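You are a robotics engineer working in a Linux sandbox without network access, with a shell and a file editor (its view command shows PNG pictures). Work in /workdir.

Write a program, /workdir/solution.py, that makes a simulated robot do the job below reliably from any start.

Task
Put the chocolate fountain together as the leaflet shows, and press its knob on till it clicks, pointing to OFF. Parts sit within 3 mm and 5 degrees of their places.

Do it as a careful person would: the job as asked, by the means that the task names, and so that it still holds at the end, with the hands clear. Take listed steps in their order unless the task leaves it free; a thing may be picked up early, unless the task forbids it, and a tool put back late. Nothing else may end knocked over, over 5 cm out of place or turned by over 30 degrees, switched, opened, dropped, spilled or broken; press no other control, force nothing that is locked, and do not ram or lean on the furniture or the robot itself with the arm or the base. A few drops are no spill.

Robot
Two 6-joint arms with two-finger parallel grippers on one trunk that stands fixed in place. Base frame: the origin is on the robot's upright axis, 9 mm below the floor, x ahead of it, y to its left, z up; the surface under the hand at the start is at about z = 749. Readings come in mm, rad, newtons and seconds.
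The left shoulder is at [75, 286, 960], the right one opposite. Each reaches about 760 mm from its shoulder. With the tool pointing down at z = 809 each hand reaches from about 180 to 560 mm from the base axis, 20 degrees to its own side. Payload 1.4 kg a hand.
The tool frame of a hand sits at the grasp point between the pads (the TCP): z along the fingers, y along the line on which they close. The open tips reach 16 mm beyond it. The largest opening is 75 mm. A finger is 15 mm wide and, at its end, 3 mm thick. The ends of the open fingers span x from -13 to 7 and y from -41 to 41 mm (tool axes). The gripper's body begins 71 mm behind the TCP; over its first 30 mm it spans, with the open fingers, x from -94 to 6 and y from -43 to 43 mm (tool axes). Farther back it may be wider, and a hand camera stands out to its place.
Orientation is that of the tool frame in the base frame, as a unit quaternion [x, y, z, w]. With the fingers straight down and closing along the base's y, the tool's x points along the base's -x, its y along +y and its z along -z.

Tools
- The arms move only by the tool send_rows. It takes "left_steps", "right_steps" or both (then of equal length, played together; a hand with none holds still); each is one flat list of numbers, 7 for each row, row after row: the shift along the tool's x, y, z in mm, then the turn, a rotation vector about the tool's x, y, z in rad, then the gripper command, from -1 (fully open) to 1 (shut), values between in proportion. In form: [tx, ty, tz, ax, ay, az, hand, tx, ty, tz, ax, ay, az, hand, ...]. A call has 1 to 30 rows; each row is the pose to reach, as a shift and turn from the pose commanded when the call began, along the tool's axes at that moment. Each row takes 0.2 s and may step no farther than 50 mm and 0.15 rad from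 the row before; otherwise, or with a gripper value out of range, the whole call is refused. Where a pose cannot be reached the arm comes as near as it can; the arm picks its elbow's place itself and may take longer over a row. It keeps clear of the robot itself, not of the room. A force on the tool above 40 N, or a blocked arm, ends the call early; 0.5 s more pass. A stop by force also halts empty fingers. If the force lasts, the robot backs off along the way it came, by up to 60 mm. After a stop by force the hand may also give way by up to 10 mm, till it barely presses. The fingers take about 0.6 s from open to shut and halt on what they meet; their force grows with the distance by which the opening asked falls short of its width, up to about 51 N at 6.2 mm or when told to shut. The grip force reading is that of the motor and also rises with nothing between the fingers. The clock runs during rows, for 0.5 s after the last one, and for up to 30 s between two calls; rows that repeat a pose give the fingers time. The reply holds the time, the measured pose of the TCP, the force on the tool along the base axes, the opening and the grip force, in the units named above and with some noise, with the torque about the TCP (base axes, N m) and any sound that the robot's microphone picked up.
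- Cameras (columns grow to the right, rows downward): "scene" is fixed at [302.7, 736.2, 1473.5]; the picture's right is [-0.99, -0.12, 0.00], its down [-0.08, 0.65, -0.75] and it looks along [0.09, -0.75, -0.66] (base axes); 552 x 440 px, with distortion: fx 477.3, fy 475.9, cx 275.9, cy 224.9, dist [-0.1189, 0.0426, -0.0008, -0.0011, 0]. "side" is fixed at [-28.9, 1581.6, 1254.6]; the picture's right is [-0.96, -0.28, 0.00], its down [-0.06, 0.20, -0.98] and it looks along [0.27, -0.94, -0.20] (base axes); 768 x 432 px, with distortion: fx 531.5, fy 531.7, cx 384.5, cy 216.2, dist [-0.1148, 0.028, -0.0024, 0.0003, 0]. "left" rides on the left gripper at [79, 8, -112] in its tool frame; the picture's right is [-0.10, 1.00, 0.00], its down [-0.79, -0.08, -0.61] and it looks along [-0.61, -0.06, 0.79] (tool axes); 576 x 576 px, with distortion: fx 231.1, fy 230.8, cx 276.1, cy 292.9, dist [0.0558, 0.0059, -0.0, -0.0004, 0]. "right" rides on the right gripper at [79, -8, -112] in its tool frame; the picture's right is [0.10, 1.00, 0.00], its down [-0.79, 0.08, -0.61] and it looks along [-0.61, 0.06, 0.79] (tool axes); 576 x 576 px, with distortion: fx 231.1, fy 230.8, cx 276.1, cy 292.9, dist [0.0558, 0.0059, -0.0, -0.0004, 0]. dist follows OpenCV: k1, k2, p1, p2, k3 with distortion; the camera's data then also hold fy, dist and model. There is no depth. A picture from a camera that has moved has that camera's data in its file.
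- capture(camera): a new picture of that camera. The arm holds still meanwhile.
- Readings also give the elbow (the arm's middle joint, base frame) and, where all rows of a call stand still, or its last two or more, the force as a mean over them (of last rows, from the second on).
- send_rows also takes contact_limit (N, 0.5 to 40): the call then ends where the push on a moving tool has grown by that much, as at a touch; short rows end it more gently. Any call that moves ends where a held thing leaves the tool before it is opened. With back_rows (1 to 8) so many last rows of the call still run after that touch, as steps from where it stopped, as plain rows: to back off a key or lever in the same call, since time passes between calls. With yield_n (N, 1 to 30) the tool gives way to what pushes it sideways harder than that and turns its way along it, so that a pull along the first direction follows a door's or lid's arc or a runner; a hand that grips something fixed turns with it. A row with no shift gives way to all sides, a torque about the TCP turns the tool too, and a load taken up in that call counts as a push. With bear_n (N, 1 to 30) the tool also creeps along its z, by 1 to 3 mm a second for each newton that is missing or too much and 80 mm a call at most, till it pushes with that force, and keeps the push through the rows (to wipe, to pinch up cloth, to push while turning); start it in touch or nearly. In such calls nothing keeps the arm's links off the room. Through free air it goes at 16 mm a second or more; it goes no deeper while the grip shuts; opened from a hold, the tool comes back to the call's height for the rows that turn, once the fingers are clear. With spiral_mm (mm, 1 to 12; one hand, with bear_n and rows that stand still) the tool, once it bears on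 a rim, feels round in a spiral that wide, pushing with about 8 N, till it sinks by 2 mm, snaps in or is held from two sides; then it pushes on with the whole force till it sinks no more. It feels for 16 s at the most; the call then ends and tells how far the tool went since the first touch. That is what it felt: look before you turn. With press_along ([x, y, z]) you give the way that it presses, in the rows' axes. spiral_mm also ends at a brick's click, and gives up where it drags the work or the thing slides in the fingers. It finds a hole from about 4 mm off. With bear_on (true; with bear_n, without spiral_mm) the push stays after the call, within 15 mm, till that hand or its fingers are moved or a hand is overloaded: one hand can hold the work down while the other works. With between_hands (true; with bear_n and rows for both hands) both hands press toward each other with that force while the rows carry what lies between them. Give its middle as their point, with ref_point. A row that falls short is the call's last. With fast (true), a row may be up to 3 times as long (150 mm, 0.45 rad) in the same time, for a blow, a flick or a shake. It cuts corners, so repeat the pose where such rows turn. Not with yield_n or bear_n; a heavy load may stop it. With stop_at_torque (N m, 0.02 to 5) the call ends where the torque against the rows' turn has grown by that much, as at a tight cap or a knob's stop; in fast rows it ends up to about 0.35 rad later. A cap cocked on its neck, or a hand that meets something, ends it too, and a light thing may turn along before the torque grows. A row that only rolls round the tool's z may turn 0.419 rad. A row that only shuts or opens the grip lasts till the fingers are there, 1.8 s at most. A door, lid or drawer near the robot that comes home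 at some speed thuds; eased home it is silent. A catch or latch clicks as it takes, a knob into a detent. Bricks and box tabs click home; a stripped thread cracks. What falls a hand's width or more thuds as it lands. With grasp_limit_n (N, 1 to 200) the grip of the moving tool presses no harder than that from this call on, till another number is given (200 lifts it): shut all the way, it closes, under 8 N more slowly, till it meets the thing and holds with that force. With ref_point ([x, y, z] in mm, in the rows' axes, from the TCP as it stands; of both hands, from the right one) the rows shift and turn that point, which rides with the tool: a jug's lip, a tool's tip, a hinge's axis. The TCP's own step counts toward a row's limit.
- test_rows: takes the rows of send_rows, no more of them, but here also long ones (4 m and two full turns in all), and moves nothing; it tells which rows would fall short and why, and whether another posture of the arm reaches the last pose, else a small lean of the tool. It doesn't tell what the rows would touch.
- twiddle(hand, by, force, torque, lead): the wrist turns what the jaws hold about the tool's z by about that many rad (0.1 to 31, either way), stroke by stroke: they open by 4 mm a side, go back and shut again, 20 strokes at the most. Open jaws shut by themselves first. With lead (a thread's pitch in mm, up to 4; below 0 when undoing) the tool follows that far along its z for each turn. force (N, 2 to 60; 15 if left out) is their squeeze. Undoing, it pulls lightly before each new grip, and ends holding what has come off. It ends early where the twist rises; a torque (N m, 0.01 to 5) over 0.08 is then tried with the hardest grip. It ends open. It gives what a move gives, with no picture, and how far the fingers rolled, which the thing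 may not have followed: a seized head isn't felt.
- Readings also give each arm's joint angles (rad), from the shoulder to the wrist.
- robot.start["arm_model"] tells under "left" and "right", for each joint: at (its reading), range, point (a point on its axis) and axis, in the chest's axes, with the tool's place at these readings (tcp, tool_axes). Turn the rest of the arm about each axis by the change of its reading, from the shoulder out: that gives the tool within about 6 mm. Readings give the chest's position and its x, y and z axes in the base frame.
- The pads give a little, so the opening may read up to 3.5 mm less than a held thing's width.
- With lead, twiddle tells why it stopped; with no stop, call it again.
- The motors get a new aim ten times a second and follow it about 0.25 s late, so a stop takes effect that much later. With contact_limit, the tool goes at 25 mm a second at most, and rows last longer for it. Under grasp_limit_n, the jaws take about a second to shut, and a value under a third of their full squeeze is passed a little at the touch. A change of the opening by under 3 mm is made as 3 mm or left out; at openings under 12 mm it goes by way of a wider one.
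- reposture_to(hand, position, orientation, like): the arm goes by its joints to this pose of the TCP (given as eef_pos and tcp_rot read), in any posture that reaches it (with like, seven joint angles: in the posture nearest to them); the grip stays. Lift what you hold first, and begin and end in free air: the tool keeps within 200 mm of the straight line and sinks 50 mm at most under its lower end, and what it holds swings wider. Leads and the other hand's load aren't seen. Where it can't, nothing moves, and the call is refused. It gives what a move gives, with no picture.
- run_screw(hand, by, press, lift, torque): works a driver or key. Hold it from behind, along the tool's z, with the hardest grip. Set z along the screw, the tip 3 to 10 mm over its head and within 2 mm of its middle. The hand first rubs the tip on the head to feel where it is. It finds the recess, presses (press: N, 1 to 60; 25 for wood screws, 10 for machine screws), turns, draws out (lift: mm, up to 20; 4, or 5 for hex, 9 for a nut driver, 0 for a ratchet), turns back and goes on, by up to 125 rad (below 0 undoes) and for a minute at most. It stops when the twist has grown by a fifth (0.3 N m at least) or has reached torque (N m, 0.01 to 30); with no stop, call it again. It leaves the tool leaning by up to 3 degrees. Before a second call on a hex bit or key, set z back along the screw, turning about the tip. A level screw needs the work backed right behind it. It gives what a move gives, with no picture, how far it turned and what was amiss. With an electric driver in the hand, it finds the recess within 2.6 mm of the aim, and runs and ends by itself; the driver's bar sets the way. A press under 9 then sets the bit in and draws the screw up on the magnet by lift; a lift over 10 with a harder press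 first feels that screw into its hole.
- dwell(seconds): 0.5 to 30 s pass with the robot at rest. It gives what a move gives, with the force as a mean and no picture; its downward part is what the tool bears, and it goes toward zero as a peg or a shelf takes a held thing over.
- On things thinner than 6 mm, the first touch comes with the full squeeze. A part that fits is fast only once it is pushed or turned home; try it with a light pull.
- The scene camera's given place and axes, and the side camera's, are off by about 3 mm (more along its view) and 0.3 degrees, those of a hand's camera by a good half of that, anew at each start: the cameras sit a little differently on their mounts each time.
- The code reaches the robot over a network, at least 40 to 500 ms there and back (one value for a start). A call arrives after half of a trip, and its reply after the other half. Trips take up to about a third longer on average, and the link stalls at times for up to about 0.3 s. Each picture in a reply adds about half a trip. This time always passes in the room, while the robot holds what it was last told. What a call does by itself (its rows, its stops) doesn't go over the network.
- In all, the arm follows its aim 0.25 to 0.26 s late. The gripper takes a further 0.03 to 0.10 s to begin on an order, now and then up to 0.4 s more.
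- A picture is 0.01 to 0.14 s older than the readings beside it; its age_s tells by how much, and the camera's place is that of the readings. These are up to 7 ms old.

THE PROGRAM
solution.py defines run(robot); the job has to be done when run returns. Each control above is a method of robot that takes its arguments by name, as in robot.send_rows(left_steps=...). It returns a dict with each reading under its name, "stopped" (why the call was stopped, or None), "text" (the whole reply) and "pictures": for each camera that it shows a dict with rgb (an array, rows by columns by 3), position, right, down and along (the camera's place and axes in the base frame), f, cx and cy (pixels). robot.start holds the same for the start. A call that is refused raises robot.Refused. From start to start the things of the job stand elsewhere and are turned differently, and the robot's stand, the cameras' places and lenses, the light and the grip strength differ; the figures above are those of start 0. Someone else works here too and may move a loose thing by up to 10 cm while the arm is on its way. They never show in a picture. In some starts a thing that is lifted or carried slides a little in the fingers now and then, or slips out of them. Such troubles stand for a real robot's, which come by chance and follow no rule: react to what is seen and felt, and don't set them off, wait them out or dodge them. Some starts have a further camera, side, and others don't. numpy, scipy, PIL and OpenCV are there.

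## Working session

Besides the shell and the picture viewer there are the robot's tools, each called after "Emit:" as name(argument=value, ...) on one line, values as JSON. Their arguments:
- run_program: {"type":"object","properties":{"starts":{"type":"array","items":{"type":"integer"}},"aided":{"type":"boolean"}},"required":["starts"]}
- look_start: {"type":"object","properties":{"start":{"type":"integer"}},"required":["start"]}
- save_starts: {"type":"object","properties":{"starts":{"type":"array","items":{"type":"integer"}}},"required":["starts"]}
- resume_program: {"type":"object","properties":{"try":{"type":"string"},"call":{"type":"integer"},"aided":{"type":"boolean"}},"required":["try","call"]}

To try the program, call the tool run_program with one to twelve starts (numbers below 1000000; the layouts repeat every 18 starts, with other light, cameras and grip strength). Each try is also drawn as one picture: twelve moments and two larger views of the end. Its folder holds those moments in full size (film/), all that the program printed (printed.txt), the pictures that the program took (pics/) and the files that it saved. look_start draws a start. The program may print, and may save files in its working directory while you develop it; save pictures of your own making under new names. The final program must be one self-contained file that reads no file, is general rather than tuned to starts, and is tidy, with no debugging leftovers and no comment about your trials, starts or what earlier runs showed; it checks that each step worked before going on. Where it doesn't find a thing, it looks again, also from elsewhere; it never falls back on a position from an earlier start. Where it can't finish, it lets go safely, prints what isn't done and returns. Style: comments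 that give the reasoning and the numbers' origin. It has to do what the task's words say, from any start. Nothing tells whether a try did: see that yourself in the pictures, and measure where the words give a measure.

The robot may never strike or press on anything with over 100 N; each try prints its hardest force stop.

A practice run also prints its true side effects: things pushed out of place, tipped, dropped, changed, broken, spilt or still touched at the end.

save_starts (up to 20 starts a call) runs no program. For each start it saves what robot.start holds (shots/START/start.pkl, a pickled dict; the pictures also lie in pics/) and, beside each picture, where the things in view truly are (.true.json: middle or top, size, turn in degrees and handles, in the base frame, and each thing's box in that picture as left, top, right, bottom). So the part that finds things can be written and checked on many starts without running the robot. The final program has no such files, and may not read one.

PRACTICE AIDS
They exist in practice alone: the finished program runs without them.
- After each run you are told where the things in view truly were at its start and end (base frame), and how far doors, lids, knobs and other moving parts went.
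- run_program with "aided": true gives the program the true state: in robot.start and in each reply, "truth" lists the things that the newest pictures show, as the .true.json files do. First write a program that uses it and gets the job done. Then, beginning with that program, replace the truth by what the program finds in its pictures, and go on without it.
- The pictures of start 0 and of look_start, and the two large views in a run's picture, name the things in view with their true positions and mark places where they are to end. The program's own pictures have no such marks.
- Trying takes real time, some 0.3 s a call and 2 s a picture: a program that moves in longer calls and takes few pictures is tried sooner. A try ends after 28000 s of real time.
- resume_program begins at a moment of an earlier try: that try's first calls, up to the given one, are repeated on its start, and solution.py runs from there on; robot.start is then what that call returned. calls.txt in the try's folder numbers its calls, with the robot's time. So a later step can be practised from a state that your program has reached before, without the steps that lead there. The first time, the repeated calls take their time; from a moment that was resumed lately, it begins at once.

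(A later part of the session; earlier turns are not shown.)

```bash
cd /workdir && for f in dev/dims.py tmp/e8.py tmp/t1.py tmp/t2.py tmp/pl.py tmp/pk.py; do echo "#### $f"; cat $f; done; ls runs; ls runs/014_start0; cat shots/0/pics/*scene*.true.json | head -80
```

```text
#### dev/dims.py
def ringmap(snaps,name,rr,zz,maxd=420):
    """snaps: (view,eye,covers); mean agreement of a ring at (r,z), hidden only by other things"""
    M=np.zeros((len(zz),len(rr)));N=0
    ring=turn(2,np.linspace(0,2*np.pi,60,endpoint=False))
    for v,eye,cov in snaps:
        if name not in cov[2]: continue
        T=cov[2][name]
        if np.linalg.norm(T[:3,3]-eye[:3,3])>maxd: continue
        X0=np.mean(rr)*ring[...,0]+np.mean(zz)*UP;W=apply(T,X0);ok=v.within(v.project(W,eye));at=eye[:3,3]
        for pl in cov[0]: ok&=~behind_planes(W,at,pl)
        for o,U in cov[2].items():
            e=apply(inverse(U),at);Y=apply(inverse(U),W)
            ok&=~SHAPES[o].hides(Y+(4*unit(e-Y) if o==name else 0),e)
        if ok.sum()<5: continue
        X=rr[None,:,None,None]*ring[ok,:,0]+zz[:,None,None,None]*UP
        uv=v.project(apply(T,X.reshape(-1,3)),eye).reshape(-1,ok.sum(),2)
        t=unit(v.project(apply(T,X0+.1*ring[...,1])[ok],eye)-v.project(W[ok],eye));n=t[:,::-1]*[-1,1]
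        g=np.linalg.norm(sample(v.image,uv+.5*n,cv2.INTER_CUBIC)-sample(v.image,uv-.5*n,cv2.INTER_CUBIC),axis=2)
        M+=np.sqrt(g+.01).sum(1).reshape(M.shape);N+=ok.sum()
    return M/max(N,1),N
def report(snaps,names,half=1.6):
    for name in names:
        out=[]
        for r,z,s in SHAPES[name].outline:
            if s:
                h=half if s==1 else 6;rr=r+np.linspace(-h,h,17);zz=z+np.linspace(-h,h,17);M,N=ringmap(snaps,name,rr,zz);i,j=np.unravel_index(M.argmax(),M.shape)
                out.append(f'({r:g},{z:g})->({rr[j]:.1f},{zz[i]:.1f}|{M.max():.2f},{N})')
        print(name,' '.join(out))
def rect(v,eye,T,o,u,w,ur,wr,sc,step=5,gain=1):
    a=np.arange(ur[0],ur[1],1/sc);b=np.arange(wr[0],wr[1],1/sc)
    X=np.array(o)+a[None,:,None]*np.array(u)+b[:,None,None]*np.array(w)
    im=np.ascontiguousarray((np.clip(sample(v.image,v.project(X@T[:3,:3].T+T[:3,3],eye),cv2.INTER_CUBIC),0,1)**(2/gain)*255).astype(np.uint8)[:,:,::-1])
    for x in range(-200,200,step):
        for y in range(-300,300,step): cv2.circle(im,(int((x-ur[0])*sc),int((y-wr[0])*sc)),1,(0,255,0) if x==0 or y==0 else (255,255,0),-1)
    return im
#### tmp/e8.py
def run(robot):
    robot=Spy(robot)
    try: main(robot)
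    except Exception:
        import traceback;print(traceback.format_exc())
    save();print('\n'*3000)
def main(robot):
    arms={s:Arm(robot,s) for s in SIDES};w=Stub(true_poses(robot.start['truth']),CAL0,arms);npic=[0]
    def cap(c,tag):
        r=robot.capture(camera=c);LOG[-1]=LOG[-1]+({s:arms[s].q for s in SIDES},tag)
        tt=[(t['centre'],t['tilt'],t['foot_top_z']) for t in r['truth'] if TN.get(t['name'])==n]
        print('  pic',npic[0],c,tag,tt);npic[0]+=1
    def rep(side,T,tag):
        A=arms[side];M=w.tool(side,A.q)
        print(f'  {robot.n:3d} {tag:8s} err',M[:3,3]-T[:3,3],np.degrees(rotvec(M[:3,:3]@T[:3,:3].T)),'aim-q',(1000*(A.aim-A.q)).round(),'F',A.force,'gap',A.gap)
    def travel(side,q,load=None):
        A=arms[side];room=Room(w,side,A.gap,load);way=room.route(A.q,q)
        A.follow(np.vstack([room.line(a,b,35) for a,b in zip(way,way[1:])]))
    def slide(side,T,step=8):
        A=arms[side];M=w.tool(side,A.q);k=int(np.linalg.norm(T[:3,3]-M[:3,3])/step)+1;t=np.linspace(0,1,k+1)[1:,None]
        A.follow(w.joints(side,pose(M[:3,3]+t*(T[:3,3]-M[:3,3]),rotation(t*rotvec(T[:3,:3]@M[:3,:3].T))@M[:3,:3])))
    PARK=np.array([0,-.6,1.8,1.2,0,0])
    for s in SIDES: travel(s,PARK)
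    for n in STACK:
        seat=shifted(w.W['base'],STACK[n][0]*UP);rise=STACK[n][1]
        c,side,g,a,b=plan_carry(w,n,w.W[n],seat,rise);A=arms[side];o=OTHER[side]
        print(n,side,g.pitch,'call',robot.n,'lag',1000*A.lag[1],1000*A.lag[-1])
        A.set_gap(g.gap);travel(side,w.joints(side,a@BACK_OFF));rep(side,a@BACK_OFF,'pre');cap(side,'pre')
        slide(side,a);rep(side,a,'at');A.settle(w.joints(side,a),np.zeros(3),0.8,1.0);rep(side,a,'settled')
        held=inverse(w.tool(side,A.q))@w.W[n];put=seat@inverse(inverse(b)@seat);foot=apply(inverse(b),seat[:3,3])
        A.set_gap(0);rep(side,a,'shut');cap(side,'shut')
        slide(side,shifted(a,55*UP));rep(side,shifted(a,55*UP),'lifted');cap(side,'lifted')
        load=(n,held);del w.W[n];sg=1 if side=='left' else -1
        if n in('basin','auger','long tube','large tier','medium tube','crown'):
            show=pose((380,0,1190 if n in('basin','auger') else 1170),pointing(-sg*1.0,g.pitch+40))
            try:
                travel(side,w.joints(side,show),load);rep(side,show,'show');w.W[n]=w.tool(side,A.q)@held
                travel(o,plan_view(w,o,w.W[n][:3,3],180,-15,across=-sg*1.0+np.pi/2,ignore=[n]));cap(o,'under');cap(side,'show');travel(o,PARK);del w.W[n]
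            except Trouble as e: print('TROUBLE',e);w.W.pop(n,None)
        hover=shifted(b,rise*UP);travel(side,w.joints(side,hover),load);rep(side,hover,'hover')
        A.settle(w.joints(side,hover),foot,0.6,2.0);rep(side,hover,'settled');w.W[n]=w.tool(side,A.q)@held
        try: travel(o,plan_view(w,o,seat[:3,3]+rise*UP,200,15,across=heading(b[:3,2]),ignore=list(STACK)+['base']))
        except Trouble as e: print('TROUBLE',e)
        cap(side,'hover');cap(o,'hover')
        for h in list(np.arange(rise-15,0,-30))+[0,-4]:
            slide(side,shifted(b,h*UP),5);rep(side,shifted(b,h*UP),f'down {h}')
        cap(side,'down');cap(o,'down')
        A.set_gap(g.gap);rep(side,b,'open');w.W[n]=seat;slide(side,w.tool(side,A.q)@BACK_OFF);cap(side,'done');cap(o,'done')
        travel(o,PARK);travel(side,PARK)
#### tmp/t1.py
exec(open('/workdir/dev/lib.py').read())
st=pickle.load(open('/workdir/shots/0/start.pkl','rb'));R=FakeRobot(st);arms={s:Arm(R,s) for s in SIDES}
w=World(arms,st['pictures']);W=shot_truth(0)
for n,T in W.items():
    if n=='shaft': w.put(n,'base',SHAFT_ON_BASE,[1,1,1,0,0,0])
    elif n=='auger': w.put(n,'peg',pose(10*UP),[.3,.3,.3,.005,.005,0])
    else: w.put(n,'table',shifted(T,-749*UP),[1,1,.1,.001,.001,.02])
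P=pics('004');ims=[];L=pickle.load(open('/workdir/runs/004_start0/log.pkl','rb'));V=[]
for k,p in enumerate(P[:22]):
    for A in arms.values(): A.note(p['read']);A.travelled=A.travelled+.1
    t=time.time();v=View(w,p['cam'],p);seen=v.absorb([w.parts()]);V.append((v,v.eye(),v.covers()))
    if 0: print(k,p['cam'],round(time.time()-t,2),' '.join(f'{n[:2]+n[-2:]}:{a:.2f}/{b}' for n,(a,b) in seen.items()))
    if k in(0,4,9,16,18,20): ims.append(draw(v,1.4,label=k))
#(n,w.where(n)[:3,3]-W[n][:3,3])
#([(1000*w.x[w.slot[s+k]]).round(1) for k in(' offsets',' sag')],w.x[w.slot[s+' root']])
grid(ims,2)
exec(open('/workdir/dev/dims.py').read())

ims=[];I=pose((0,0,-2.5))
for k in(8,4,17,18):
    v,e,c=V[k];print(e[:3,3]);ims.append(rect(v,e,I,(160,0,850),(1,0,0),(0,-1,0),(-50,50),(-200,200),2,10,2))
for k in(8,17,18,19):
    v,e,c=V[k];ims.append(rect(v,e,I,(160,0,840),(1,0,0),(0,-1,0),(-50,50),(-200,200),2,10,2))
grid(ims,8)
#### tmp/t2.py
exec(open('/workdir/dev/lib.py').read())
cv2.setNumThreads(1)
def one(i):
    st=pickle.load(open(f'/workdir/shots/{i}/start.pkl','rb'));R=FakeRobot(st);arms={s:Arm(R,s) for s in SIDES}
    w=World(arms,st['pictures']);W=shot_truth(i);t=time.time()
    v=View(w,'scene',st['pictures']['scene'])
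    return [(i,n,s,np.linalg.norm((T-W[n])[:2,3]),np.degrees(wrap(heading(T[:,0])-heading(W[n][:,0])))*(n=='base'),time.time()-t) for s,n,T in TableMap(w,[v],(20,-550),(800,600)).find(['basin','base']) if n in W]
from multiprocessing import Pool
with Pool(2) as p: R=sum(p.map(one,range(134)),[])
for n in('basin','base'):
    r=[x for x in R if x[1]==n];good=[x for x in r if x[3]<25 and abs(x[4])<6]
    print(n,len(r),len(good),'scores',np.percentile([x[2] for x in good],[0,5,25,50]),'err',np.percentile([x[3] for x in good],[50,95]),np.std([x[4] for x in good]),np.mean([x[5] for x in r]))
    print([(x[0],round(float(x[2]),2),round(x[3]),round(x[4])) for x in r if x not in good])
#### tmp/pl.py
exec(open('/workdir/dev/lib.py').read())
for i in LAYOUTS:
    w=Stub(shot_truth(i));out=[];t=time.time()
    for n in list(STACK)+['knob']:
        if n=='knob': seat=w.W['base']@pose((124,0,32),turn(2,np.pi));rise=25
        else: seat=shifted(w.W['base'],STACK[n][0]*UP);rise=STACK[n][1]
        c,side,g,a,b=plan_carry(w,n,w.W[n],seat,rise)
        out.append(f"{n[:2]+n[-2:]}:{side[0]}{g.pitch}/{c:.1f}" if side else f'{n[:2]+n[-2:]}:-NONE-');w.W[n]=seat
    print(i,' '.join(out),round(time.time()-t))
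#### tmp/pk.py
exec(open('/workdir/dev/lib.py').read())
for i in LAYOUTS:
    W=shot_truth(i);dz=733-W['base'][2,3];W={n:shifted(T,dz*UP) for n,T in W.items()};w=Stub(W)
    for n in STACK: W[n]=shifted(W['base'],STACK[n][0]*UP)
    seat=W['base']@pose((124,0,32),turn(2,np.pi));del W['knob'];out=[]
    fam={'A':[(Grasp(p,np.array([x,0,18.]),(0,0,10),12,20),(p,x)) for p in range(10,56,5) for x in(0,-7)],
         'B':[(Grasp(p,np.array([x,0,18.]),(0,0,10),12,20,yaw=np.pi),(p,x)) for p in range(-40,0,5) for x in(0,7,-7)],
         'C':[(Grasp(p,np.array([0,0,18.]),(0,0,10),30,38,yaw=y),(p,round(np.degrees(y)))) for p in range(0,56,5) for y in(np.pi/2,-np.pi/2)],
         'D':[(Grasp(p,np.array([0,0,7.]),(3,0,12),32,40,yaw=y),(p,round(np.degrees(y)))) for p in range(0,51,5) for y in np.radians(np.arange(-180,180,15))]}
    for f,G in fam.items():
        best=(-99,)
        for side in SIDES:
            T=np.array([seat@g.hold for g,_ in G]);room=Room(w,side,G[0][0].gap,without=['base','shaft'])
            q=w.joints(side,T);q2=w.joints(side,shifted(T,14*UP));c=np.minimum(room.clearance(q),room.clearance(q2));c[(joint_room(q)<.06)|~unfolded(side,q)]=-99
            best=max(best,(round(c.max()),side[0],G[c.argmax()][1]))
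        out.append(f'{f}{best}'.replace("'",'').replace(' ',''))
    print(i,seat[:2,3].round(),*out)
002_start5
003_start0
004_start0
005_start0
006_start0
007_start0
014_start0
015_start0
015_start1
015_start3
016_start4
016_start8
calls.txt
film
film.png
log.pkl
pics
printed.txt
solution.py
{"time_s": 0.0, "things": [{"name": "fountain base", "centre": [359.0, -74.0, 814.0], "size": [160.0, 240.0, 129.0], "yaw": -95.0, "tilt": 0, "foot_top_z": [749.0, 878.0], "box": [241, 177, 348, 246]}, {"name": "fountain basin", "centre": [361.0, 191.0, 769.0], "size": [186.0, 186.0, 40.0], "yaw": -26.0, "tilt": 0, "foot_top_z": [749.0, 789.0], "box": [227, 268, 330, 355]}, {"name": "long column tube", "centre": [202.0, -81.0, 799.0], "size": [42.0, 42.0, 100.0], "yaw": -100.0, "tilt": 0, "foot_top_z": [749.0, 849.0], "box": [353, 191, 376, 237]}, {"name": "large fountain tier", "centre": [242.0, -351.0, 767.0], "size": [132.0, 132.0, 36.0], "yaw": -88.0, "tilt": 0, "foot_top_z": [749.0, 785.0], "box": [353, 152, 371, 177]}, {"name": "medium column tube", "centre": [278.0, -194.0, 787.0], "size": [42.0, 42.0, 76.0], "yaw": -151.0, "tilt": 0, "foot_top_z": [749.0, 825.0], "box": [322, 176, 340, 202]}, {"name": "medium fountain tier", "centre": [470.0, -423.0, 765.0], "size": [106.0, 106.0, 32.0], "yaw": 55.0, "tilt": 0, "foot_top_z": [749.0, 781.0], "box": [247, 129, 285, 153]}, {"name": "short column tube", "centre": [540.0, -43.0, 779.0], "size": [42.0, 42.0, 60.0], "yaw": -142.0, "tilt": 0, "foot_top_z": [749.0, 809.0], "box": [202, 204, 221, 235]}, {"name": "small fountain tier", "centre": [541.0, 68.0, 763.0], "size": [80.0, 80.0, 28.0], "yaw": -15.0, "tilt": 0, "foot_top_z": [749.0, 777.0], "box": [181, 246, 219, 278]}, {"name": "fountain crown", "centre": [540.0, -148.0, 767.0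], "size": [56.0, 56.0, 36.0], "yaw": 36.0, "tilt": 0, "foot_top_z": [749.0, 785.0], "box": [209, 182, 232, 206]}, {"name": "fountain auger", "centre": [414.0, -263.0, 855.0], "size": [24.0, 23.0, 192.0], "yaw": -59.0, "tilt": 0, "foot_top_z": [759.0, 951.0], "box": [274, 105, 285, 176]}, {"name": "fountain knob", "centre": [253.0, 42.0, 761.0], "size": [32.0, 32.0, 24.0], "yaw": -71.0, "tilt": 0, "foot_top_z": [749.0, 773.0], "box": [331, 257, 346, 273]}, {"name": "drying peg", "centre": [414.0, -263.0, 767.0], "size": [60.0, 60.0, 36.0], "yaw": -59.0, "tilt": 0, "foot_top_z": [749.0, 785.0], "box": [267, 168, 291, 182]}, {"name": "green plug", "centre": [399.0, -544.0, 757.0], "size": [15.0, 15.0, 52.0], "yaw": -95.0, "tilt": 90, "foot_top_z": [749.0, 764.0], "box": [286, 119, 298, 125]}, {"name": "green lead", "centre": [259.0, -557.0, 752.0], "corners": [[168.0, -531.0, 751.0], [167.0, -570.0, 751.0], [370.0, -594.0, 757.0], [375.0, -542.0, 757.0]], "top_z": 757.0, "box": [356, 121, 374, 133]}, {"name": "green plug", "centre": [394.0, -596.0, 757.0], "size": [15.0, 15.0, 52.0], "yaw": -95.0, "tilt": 90, "foot_top_z": [749.0, 764.0], "box": [290, 111, 300, 116]}]}
```

View /workdir/start0/pics/000_scene.png

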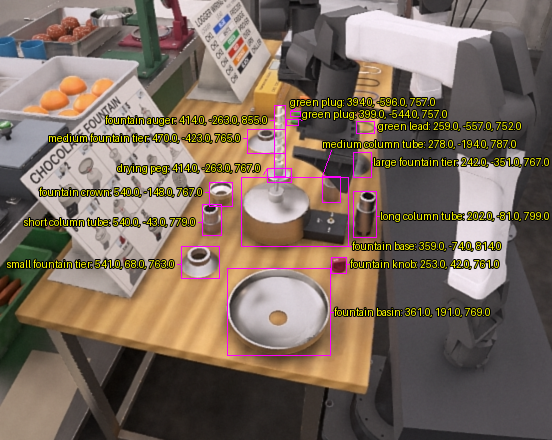

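View /workdir/runs/014_start0/film.png

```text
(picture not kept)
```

```bash
cd /workdir && grep -v '^$' runs/014_start0/printed.txt | cut -c1-200 | head -120; tail -3 runs/014_start0/calls.txt | cut -c1-200
```

```text
basin right 25 call 2 lag [ 5.  22.  14.7 19.  13.  11. ] [ 3.   21.22 15.   19.57 13.    9.86]
    4 pre      err [-0.78  1.06 -2.52] [ 0.15  0.18 -0.26] aim-q [-1. -4. -3.  7.  1. -7.] F [ 3.5  3.6 -0.2] gap 30.1
  pic 0 right pre [([361.0, 191.0, 769.0], 0, [749.0, 789.0])]
    6 at       err [-1.22  1.92  1.65] [ 0.4  -0.25  0.02] aim-q [ -4.   9. -12.  12.  -0.  -4.] F [ 0.3 -0.7  0.7] gap 30.1
    9 settled  err [0.63 0.11 0.7 ] [ 0.35 -0.32  0.03] aim-q [ 1. -1.  4. -1.  1.  2.] F [-2.  -2.1 -0.2] gap 30.1
   10 shut     err [2.47 1.08 5.37] [ 0.82 -0.67  0.04] aim-q [3. 7. 4. 0. 3. 4.] F [1.4 1.9 0.6] gap 3.9
  pic 1 right shut [([368.0, 195.0, 770.0], 0, [749.0, 790.0])]
   12 lifted   err [ -3.37  -9.09 -16.19] [-2.46  1.48 -0.21] aim-q [  3. -24.  -7. -19.  -8.   3.] F [-4.3 -4.3 -3.1] gap 3.9
  pic 2 right lifted [([362.0, 184.0, 799.0], 4, [771.0, 827.0])]
   14 show     err [ -3.51  -6.11 -17.78] [-2.95  1.59 -0.73] aim-q [ -5.   8. -36. -29. -27.  14.] F [-4.4 -2.6 -7.4] gap 3.9
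  pic 3 left under [([313.0, 61.0, 1157.0], 35, [1075.0, 1239.0])]
  pic 4 right show [([313.0, 61.0, 1157.0], 35, [1075.0, 1239.0])]
   19 hover    err [ -8.66  -8.74 -14.91] [-2.38  2.88  0.01] aim-q [  4. -22. -20. -20. -18.  13.] F [-1.2 -0.4 -6. ] gap 3.9
   31 settled  err [-2.26 -3.15 -3.59] [-0.96  1.01  0.33] aim-q [  1.   0. -10.  -6. -11.   1.] F [-1.2  1.  -1.7] gap 3.9
  pic 5 right hover [([402.0, -81.0, 903.0], 3, [876.0, 930.0])]
  pic 6 left hover [([402.0, -81.0, 903.0], 3, [876.0, 930.0])]
   35 down 55  err [-1.82 -2.74 -5.37] [-0.6   0.93 -0.18] aim-q [  3. -11.  -4.  -4.  -4.   2.] F [ 1.4  0.8 -2.5] gap 3.9
   36 down 25  err [-3.64 -0.72 -6.17] [-0.19  1.28  0.29] aim-q [  1. -12.  -5.  -5.   7.   4.] F [ 1.5  0.8 -2.4] gap 3.9
   37 down 0   err [-3.28 -0.92  4.34] [-0.13  0.92 -0.05] aim-q [  1.   8.  13. -37.   3.  -1.] F [1.9 0.1 4.6] gap 3.9
   38 down -4  err [-2.02 -0.15  7.91] [-0.31  0.44  0.59] aim-q [ -2.  14.  19. -42.   1.   9.] F [ 0.1 -1.2  6.8] gap 3.9
  pic 7 right down [([400.0, -78.0, 845.0], 0, [824.0, 865.0])]
  pic 8 left down [([400.0, -78.0, 845.0], 0, [824.0, 865.0])]
   41 open     err [-1.92 -0.63  4.38] [-0.18  0.49  0.63] aim-q [  1.  15.  20. -43.   5.  11.] F [ 0.2 -0.5  0.2] gap 29.9
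  pic 9 right done [([400.0, -78.0, 844.0], 0, [824.0, 864.0])]
  pic 10 left done [([400.0, -78.0, 844.0], 0, [824.0, 864.0])]
auger right 60 call 46 lag [ 4.66 22.65 10.27 15.65  9.37 21.73] [ 3.42 25.57 22.7  45.79 32.5   3.5 ]
   48 pre      err [2.88 2.44 0.99] [ 0.74 -0.51 -0.29] aim-q [ -5. -12.   4.  15.  -3. -14.] F [ 3.2  0.9 -1. ] gap 59.8
  pic 11 right pre [([414.0, -263.0, 855.0], 0, [759.0, 951.0])]
   50 at       err [4.41 4.63 3.88] [ 0.86 -1.01  0.61] aim-q [-4. -5.  8. 16. 11. -7.] F [ 2.  -0.5  0. ] gap 59.8
   55 settled  err [-0.17  0.24 -0.69] [-0.17 -0.06 -0.46] aim-q [ 1.  0. -0. -2.  3. -1.] F [ 1.4  0.3 -0.9] gap 59.8
   56 shut     err [-0.1  -0.06 -0.75] [-0.17 -0.05 -0.5 ] aim-q [ 2.  0. -0. -2.  3. -0.] F [-0.3  0.2  0.3] gap 22.3
  pic 12 right shut [([414.0, -263.0, 855.0], 0, [759.0, 952.0])]
   58 lifted   err [-1.38  3.39  4.01] [ 0.42 -0.51  0.69] aim-q [-6. 17. -1. -6.  8. -2.] F [-0.9 -0.4  1.4] gap 22.3
  pic 13 right lifted [([413.0, -260.0, 915.0], 1, [819.0, 1011.0])]
   60 show     err [ 0.93  0.71 -3.12] [-0.08  0.52  0.4 ] aim-q [ 4. -7. -1.  3. 10. -6.] F [-0.4 -1.3 -1.3] gap 22.3
  pic 14 left under [([395.0, 22.0, 1152.0], 39, [1067.0, 1237.0])]
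  pic 15 right show [([395.0, 22.0, 1152.0], 39, [1067.0, 1237.0])]
   67 hover    err [-2.27  1.18 -2.36] [0.01 0.37 0.  ] aim-q [-6.  1. -6. -0. -3. -6.] F [ 0.9  0.8 -0.8] gap 22.3
   69 settled  err [-0.64  0.58 -1.63] [-0.23 -0.17 -0.73] aim-q [-1. -1. -0. -0. -0.  0.] F [ 0.8 -1.3 -0.1] gap 22.3
  pic 16 right hover [([399.0, -78.0, 986.0], 1, [890.0, 1082.0])]
  pic 17 left hover [([399.0, -78.0, 986.0], 1, [890.0, 1082.0])]
   73 down 30  err [0.47 2.51 2.03] [ 0.39 -0.18  0.04] aim-q [-4. -2.  6.  3. -1. -5.] F [0.2 1.3 0.6] gap 22.3
   74 down 0   err [ 6.32  4.99 11.07] [ 1.76 -2.37 -0.06] aim-q [-2.  1.  5. 46. -1. -4.] F [ 2.1  2.9 -1.5] gap 22.3
   75 down -4  err [ 5.96  4.76 10.1 ] [ 1.59 -2.17 -0.11] aim-q [-2.  0.  5. 42. -3. -4.] F [ 1.7  1.4 -1.1] gap 22.3
  pic 18 right down [([407.0, -71.0, 949.0], 3, [852.0, 1046.0])]
  pic 19 left down [([407.0, -71.0, 949.0], 3, [852.0, 1046.0])]
   78 open     err [2.71 2.31 0.98] [ 0.76 -0.85 -0.11] aim-q [-1. -0.  5. 14. -1. -4.] F [1.7 1.4 1.8] gap 60.5
  pic 20 right done [([513.0, 18.0, 827.0], 130, [753.0, 901.0])]
  pic 21 left done [([513.0, 18.0, 827.0], 130, [753.0, 901.0])]
long tube left 65 call 83 lag [ 4.25 13.56 19.74 15.79 16.41 13.37] [ 6.63 15.04 12.08 21.17 13.74 11.37]
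   86 pre      err [1.83 0.78 2.21] [ 0.28 -0.52 -0.03] aim-q [-2.  6.  6. -8. 10.  0.] F [-5.2  1.1 -0.2] gap 69.9
  pic 22 left pre [([202.0, -81.0, 799.0], 0, [749.0, 849.0])]
   88 at       err [ 0.29  1.85 -3.6 ] [0.42 0.07 0.11] aim-q [-3. -7. -3.  2.  4. -2.] F [-1.9 -0.4 -0.1] gap 69.9
   90 settled  err [-0.12  0.62 -0.7 ] [-0.11  0.2  -0.26] aim-q [ 0.  0. -2.  1.  2. -1.] F [-2.   0.8 -0.3] gap 69.9
   91 shut     err [ 0.13  0.57 -0.7 ] [-0.2   0.19 -0.23] aim-q [-0.  0. -3.  2.  1. -2.] F [-2.6  1.3  0. ] gap 33.1
  pic 23 left shut [([201.0, -81.0, 800.0], 0, [749.0, 850.0])]
   93 lifted   err [-0.69  2.93 -5.78] [1.18 0.7  0.05] aim-q [ -2. -15.   2. -14.   5.  -4.] F [ 1.2 -0.4 -1.8] gap 33.1
  pic 24 left lifted [([200.0, -78.0, 849.0], 1, [798.0, 899.0])]
   96 show     err [  0.2   -0.07 -15.19] [ 1.36  2.29 -0.26] aim-q [ -2.  -6. -16. -24.  -7.   3.] F [-0.9  0.5 -1.7] gap 33.1
  pic 25 right under [([393.0, -23.0, 1125.0], 37, [1067.0, 1182.0])]
  pic 26 left show [([393.0, -23.0, 1125.0], 37, [1067.0, 1182.0])]
  103 hover    err [-1.28  0.98 -7.73] [ 1.06  0.79 -0.16] aim-q [  1.  -4.  -9. -10.  -1.  -3.] F [-0.5  1.2 -3.1] gap 33.1
  110 settled  err [ 0.51  0.21 -1.19] [ 0.18  0.33 -0.41] aim-q [-2. -0.  0. -3. -3.  0.] F [ 0.7 -1.2  1.1] gap 33.1
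  pic 27 left hover [([398.0, -80.0, 1099.0], 1, [1049.0, 1149.0])]
  pic 28 right hover [([398.0, -80.0, 1099.0], 1, [1049.0, 1149.0])]
  114 down 207 err [ 1.57 -0.91 -8.53] [ 0.88  0.72 -0.02] aim-q [ -1. -15.  -1.  -4.  -1.  -2.] F [ 1.6 -1.7  1.1] gap 33.1
  115 down 177 err [ 0.31 -0.29 -8.79] [ 0.88  0.67 -0.1 ] aim-q [  0. -11.  -6.  -1.  -1.  -2.] F [ 0.3  0.4 -1.3] gap 33.1
  116 down 147 err [ 0.    2.03 -5.79] [0.71 0.44 0.1 ] aim-q [-2. -3. -8. -3.  1. -3.] F [ 0.5 -1.  -0.5] gap 33.1
  117 down 117 err [-0.    0.05 -2.71] [ 0.35  0.33 -0.05] aim-q [-0. -5.  2. -5. -1. -1.] F [ 2.6 -2.3  1.6] gap 33.1
  118 down 87  err [-0.75  0.2  -0.3 ] [0.09 0.03 0.01] aim-q [ 1.  2. -2. -1.  2.  0.] F [ 1.8 -1.6  0.9] gap 33.1
  119 down 57  err [ 0.33  0.29 -1.41] [0.17 0.25 0.08] aim-q [-1. -3.  3. -5. -0.  1.] F [ 0.4 -0.7  0.2] gap 33.1
  120 down 27  err [ 0.26  0.19 -0.08] [0.1  0.08 0.09] aim-q [-0. -1.  2. -4.  1.  0.] F [-0.4 -0.3 -0.5] gap 33.1
  121 down 0   err [-0.28  0.12 -0.43] [0.06 0.08 0.04] aim-q [ 0. -0. -0. -2.  1.  1.] F [-0.9  1.3 -0.8] gap 33.1
  122 down -4  err [-0.37  0.15  3.37] [-0.28 -0.27  0.05] aim-q [ 1.  9. -3.  1.  2.  0.] F [-2.9  2.4  2.3] gap 33.1
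  pic 29 left down [([399.0, -79.0, 879.0], 0, [828.0, 929.0])]
  pic 30 right down [([399.0, -79.0, 879.0], 0, [828.0, 929.0])]
  125 open     err [-0.37  0.24 -0.65] [-0.27 -0.24  0.04] aim-q [ 0.  9. -3.  0.  1.  1.] F [-2.8  3.6  1.4] gap 70.2
  pic 31 left done [([399.0, -78.0, 878.0], 0, [828.0, 928.0])]
  pic 32 right done [([399.0, -78.0, 878.0], 0, [828.0, 928.0])]
large tier left 60 call 130 lag [ 2.38 13.54 11.96 14.79 17.41 11.51] [ 7.78 24.54 17.31 44.36 15.32 11.82]
  133 pre      err [-0.18 -4.35  8.81] [-1.58 -0.75 -0.25] aim-q [ 3.  9. -3. 24.  1. -3.] F [-0.4  0.6  0.7] gap 75.0
  pic 33 left pre [([242.0, -351.0, 767.0], 0, [749.0, 785.0])]
  135 at       err [ 1.35 -1.89  8.15] [-0.78 -0.13  0.18] aim-q [-1. 12. -1.  3.  1.  3.] F [-2.   4.4  0.6] gap 75.0
  145 settled  err [ 0.2   0.88 -0.41] [-0.42 -0.07  0.29] aim-q [-0. -0. -4.  5.  2.  1.] F [ 1.5  0.3 -0.4] gap 75.0
  146 shut     err [ 0.01  0.86 -0.41] [-0.39 -0.12  0.3 ] aim-q [ 0. -0. -4.  5.  3.  1.] F [-0.3 -0.5 -0.2] gap 44.9
  pic 34 left shut [([239.0, -352.0, 767.0], 0, [749.0, 785.0])]
  148 lifted   err [ -2.32   5.7  -18.22] [2.17 0.65 0.18] aim-q [  2. -21.  -5. -13.   5.   1.] F [ 1.1 -4.5 -2.2] gap 44.9
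  pic 35 left lifted [([238.0, -345.0, 803.0], 3, [781.0, 825.0])]
TROUBLE there is no free way for the left arm
Traceback (most recent call last):
  File "solution.py", line 670, in run
    try: main(robot)
         ~~~~^^^^^^^
  File "solution.py", line 707, in main
    hover=shifted(b,rise*UP);travel(side,w.joints(side,hover),load);rep(side,hover,'hover')
                             ~~~~~~^^^^^^^^^^^^^^^^^^^^^^^^^^^^^^^^
  File "solution.py", line 684, in travel
    A=arms[side];room=Room(w,side,A.gap,load);way=room.route(A.q,q)
                                                  ~~~~~~~~~~^^^^^^^
  File "solution.py", line 500, in route
    raise Trouble(f"there is no free way for the {self.side} arm")
<run_path>.Trouble: there is no free way for the left arm
147 293.1 s capture
148 295.9 s send_rows
149 296.1 s capture
```

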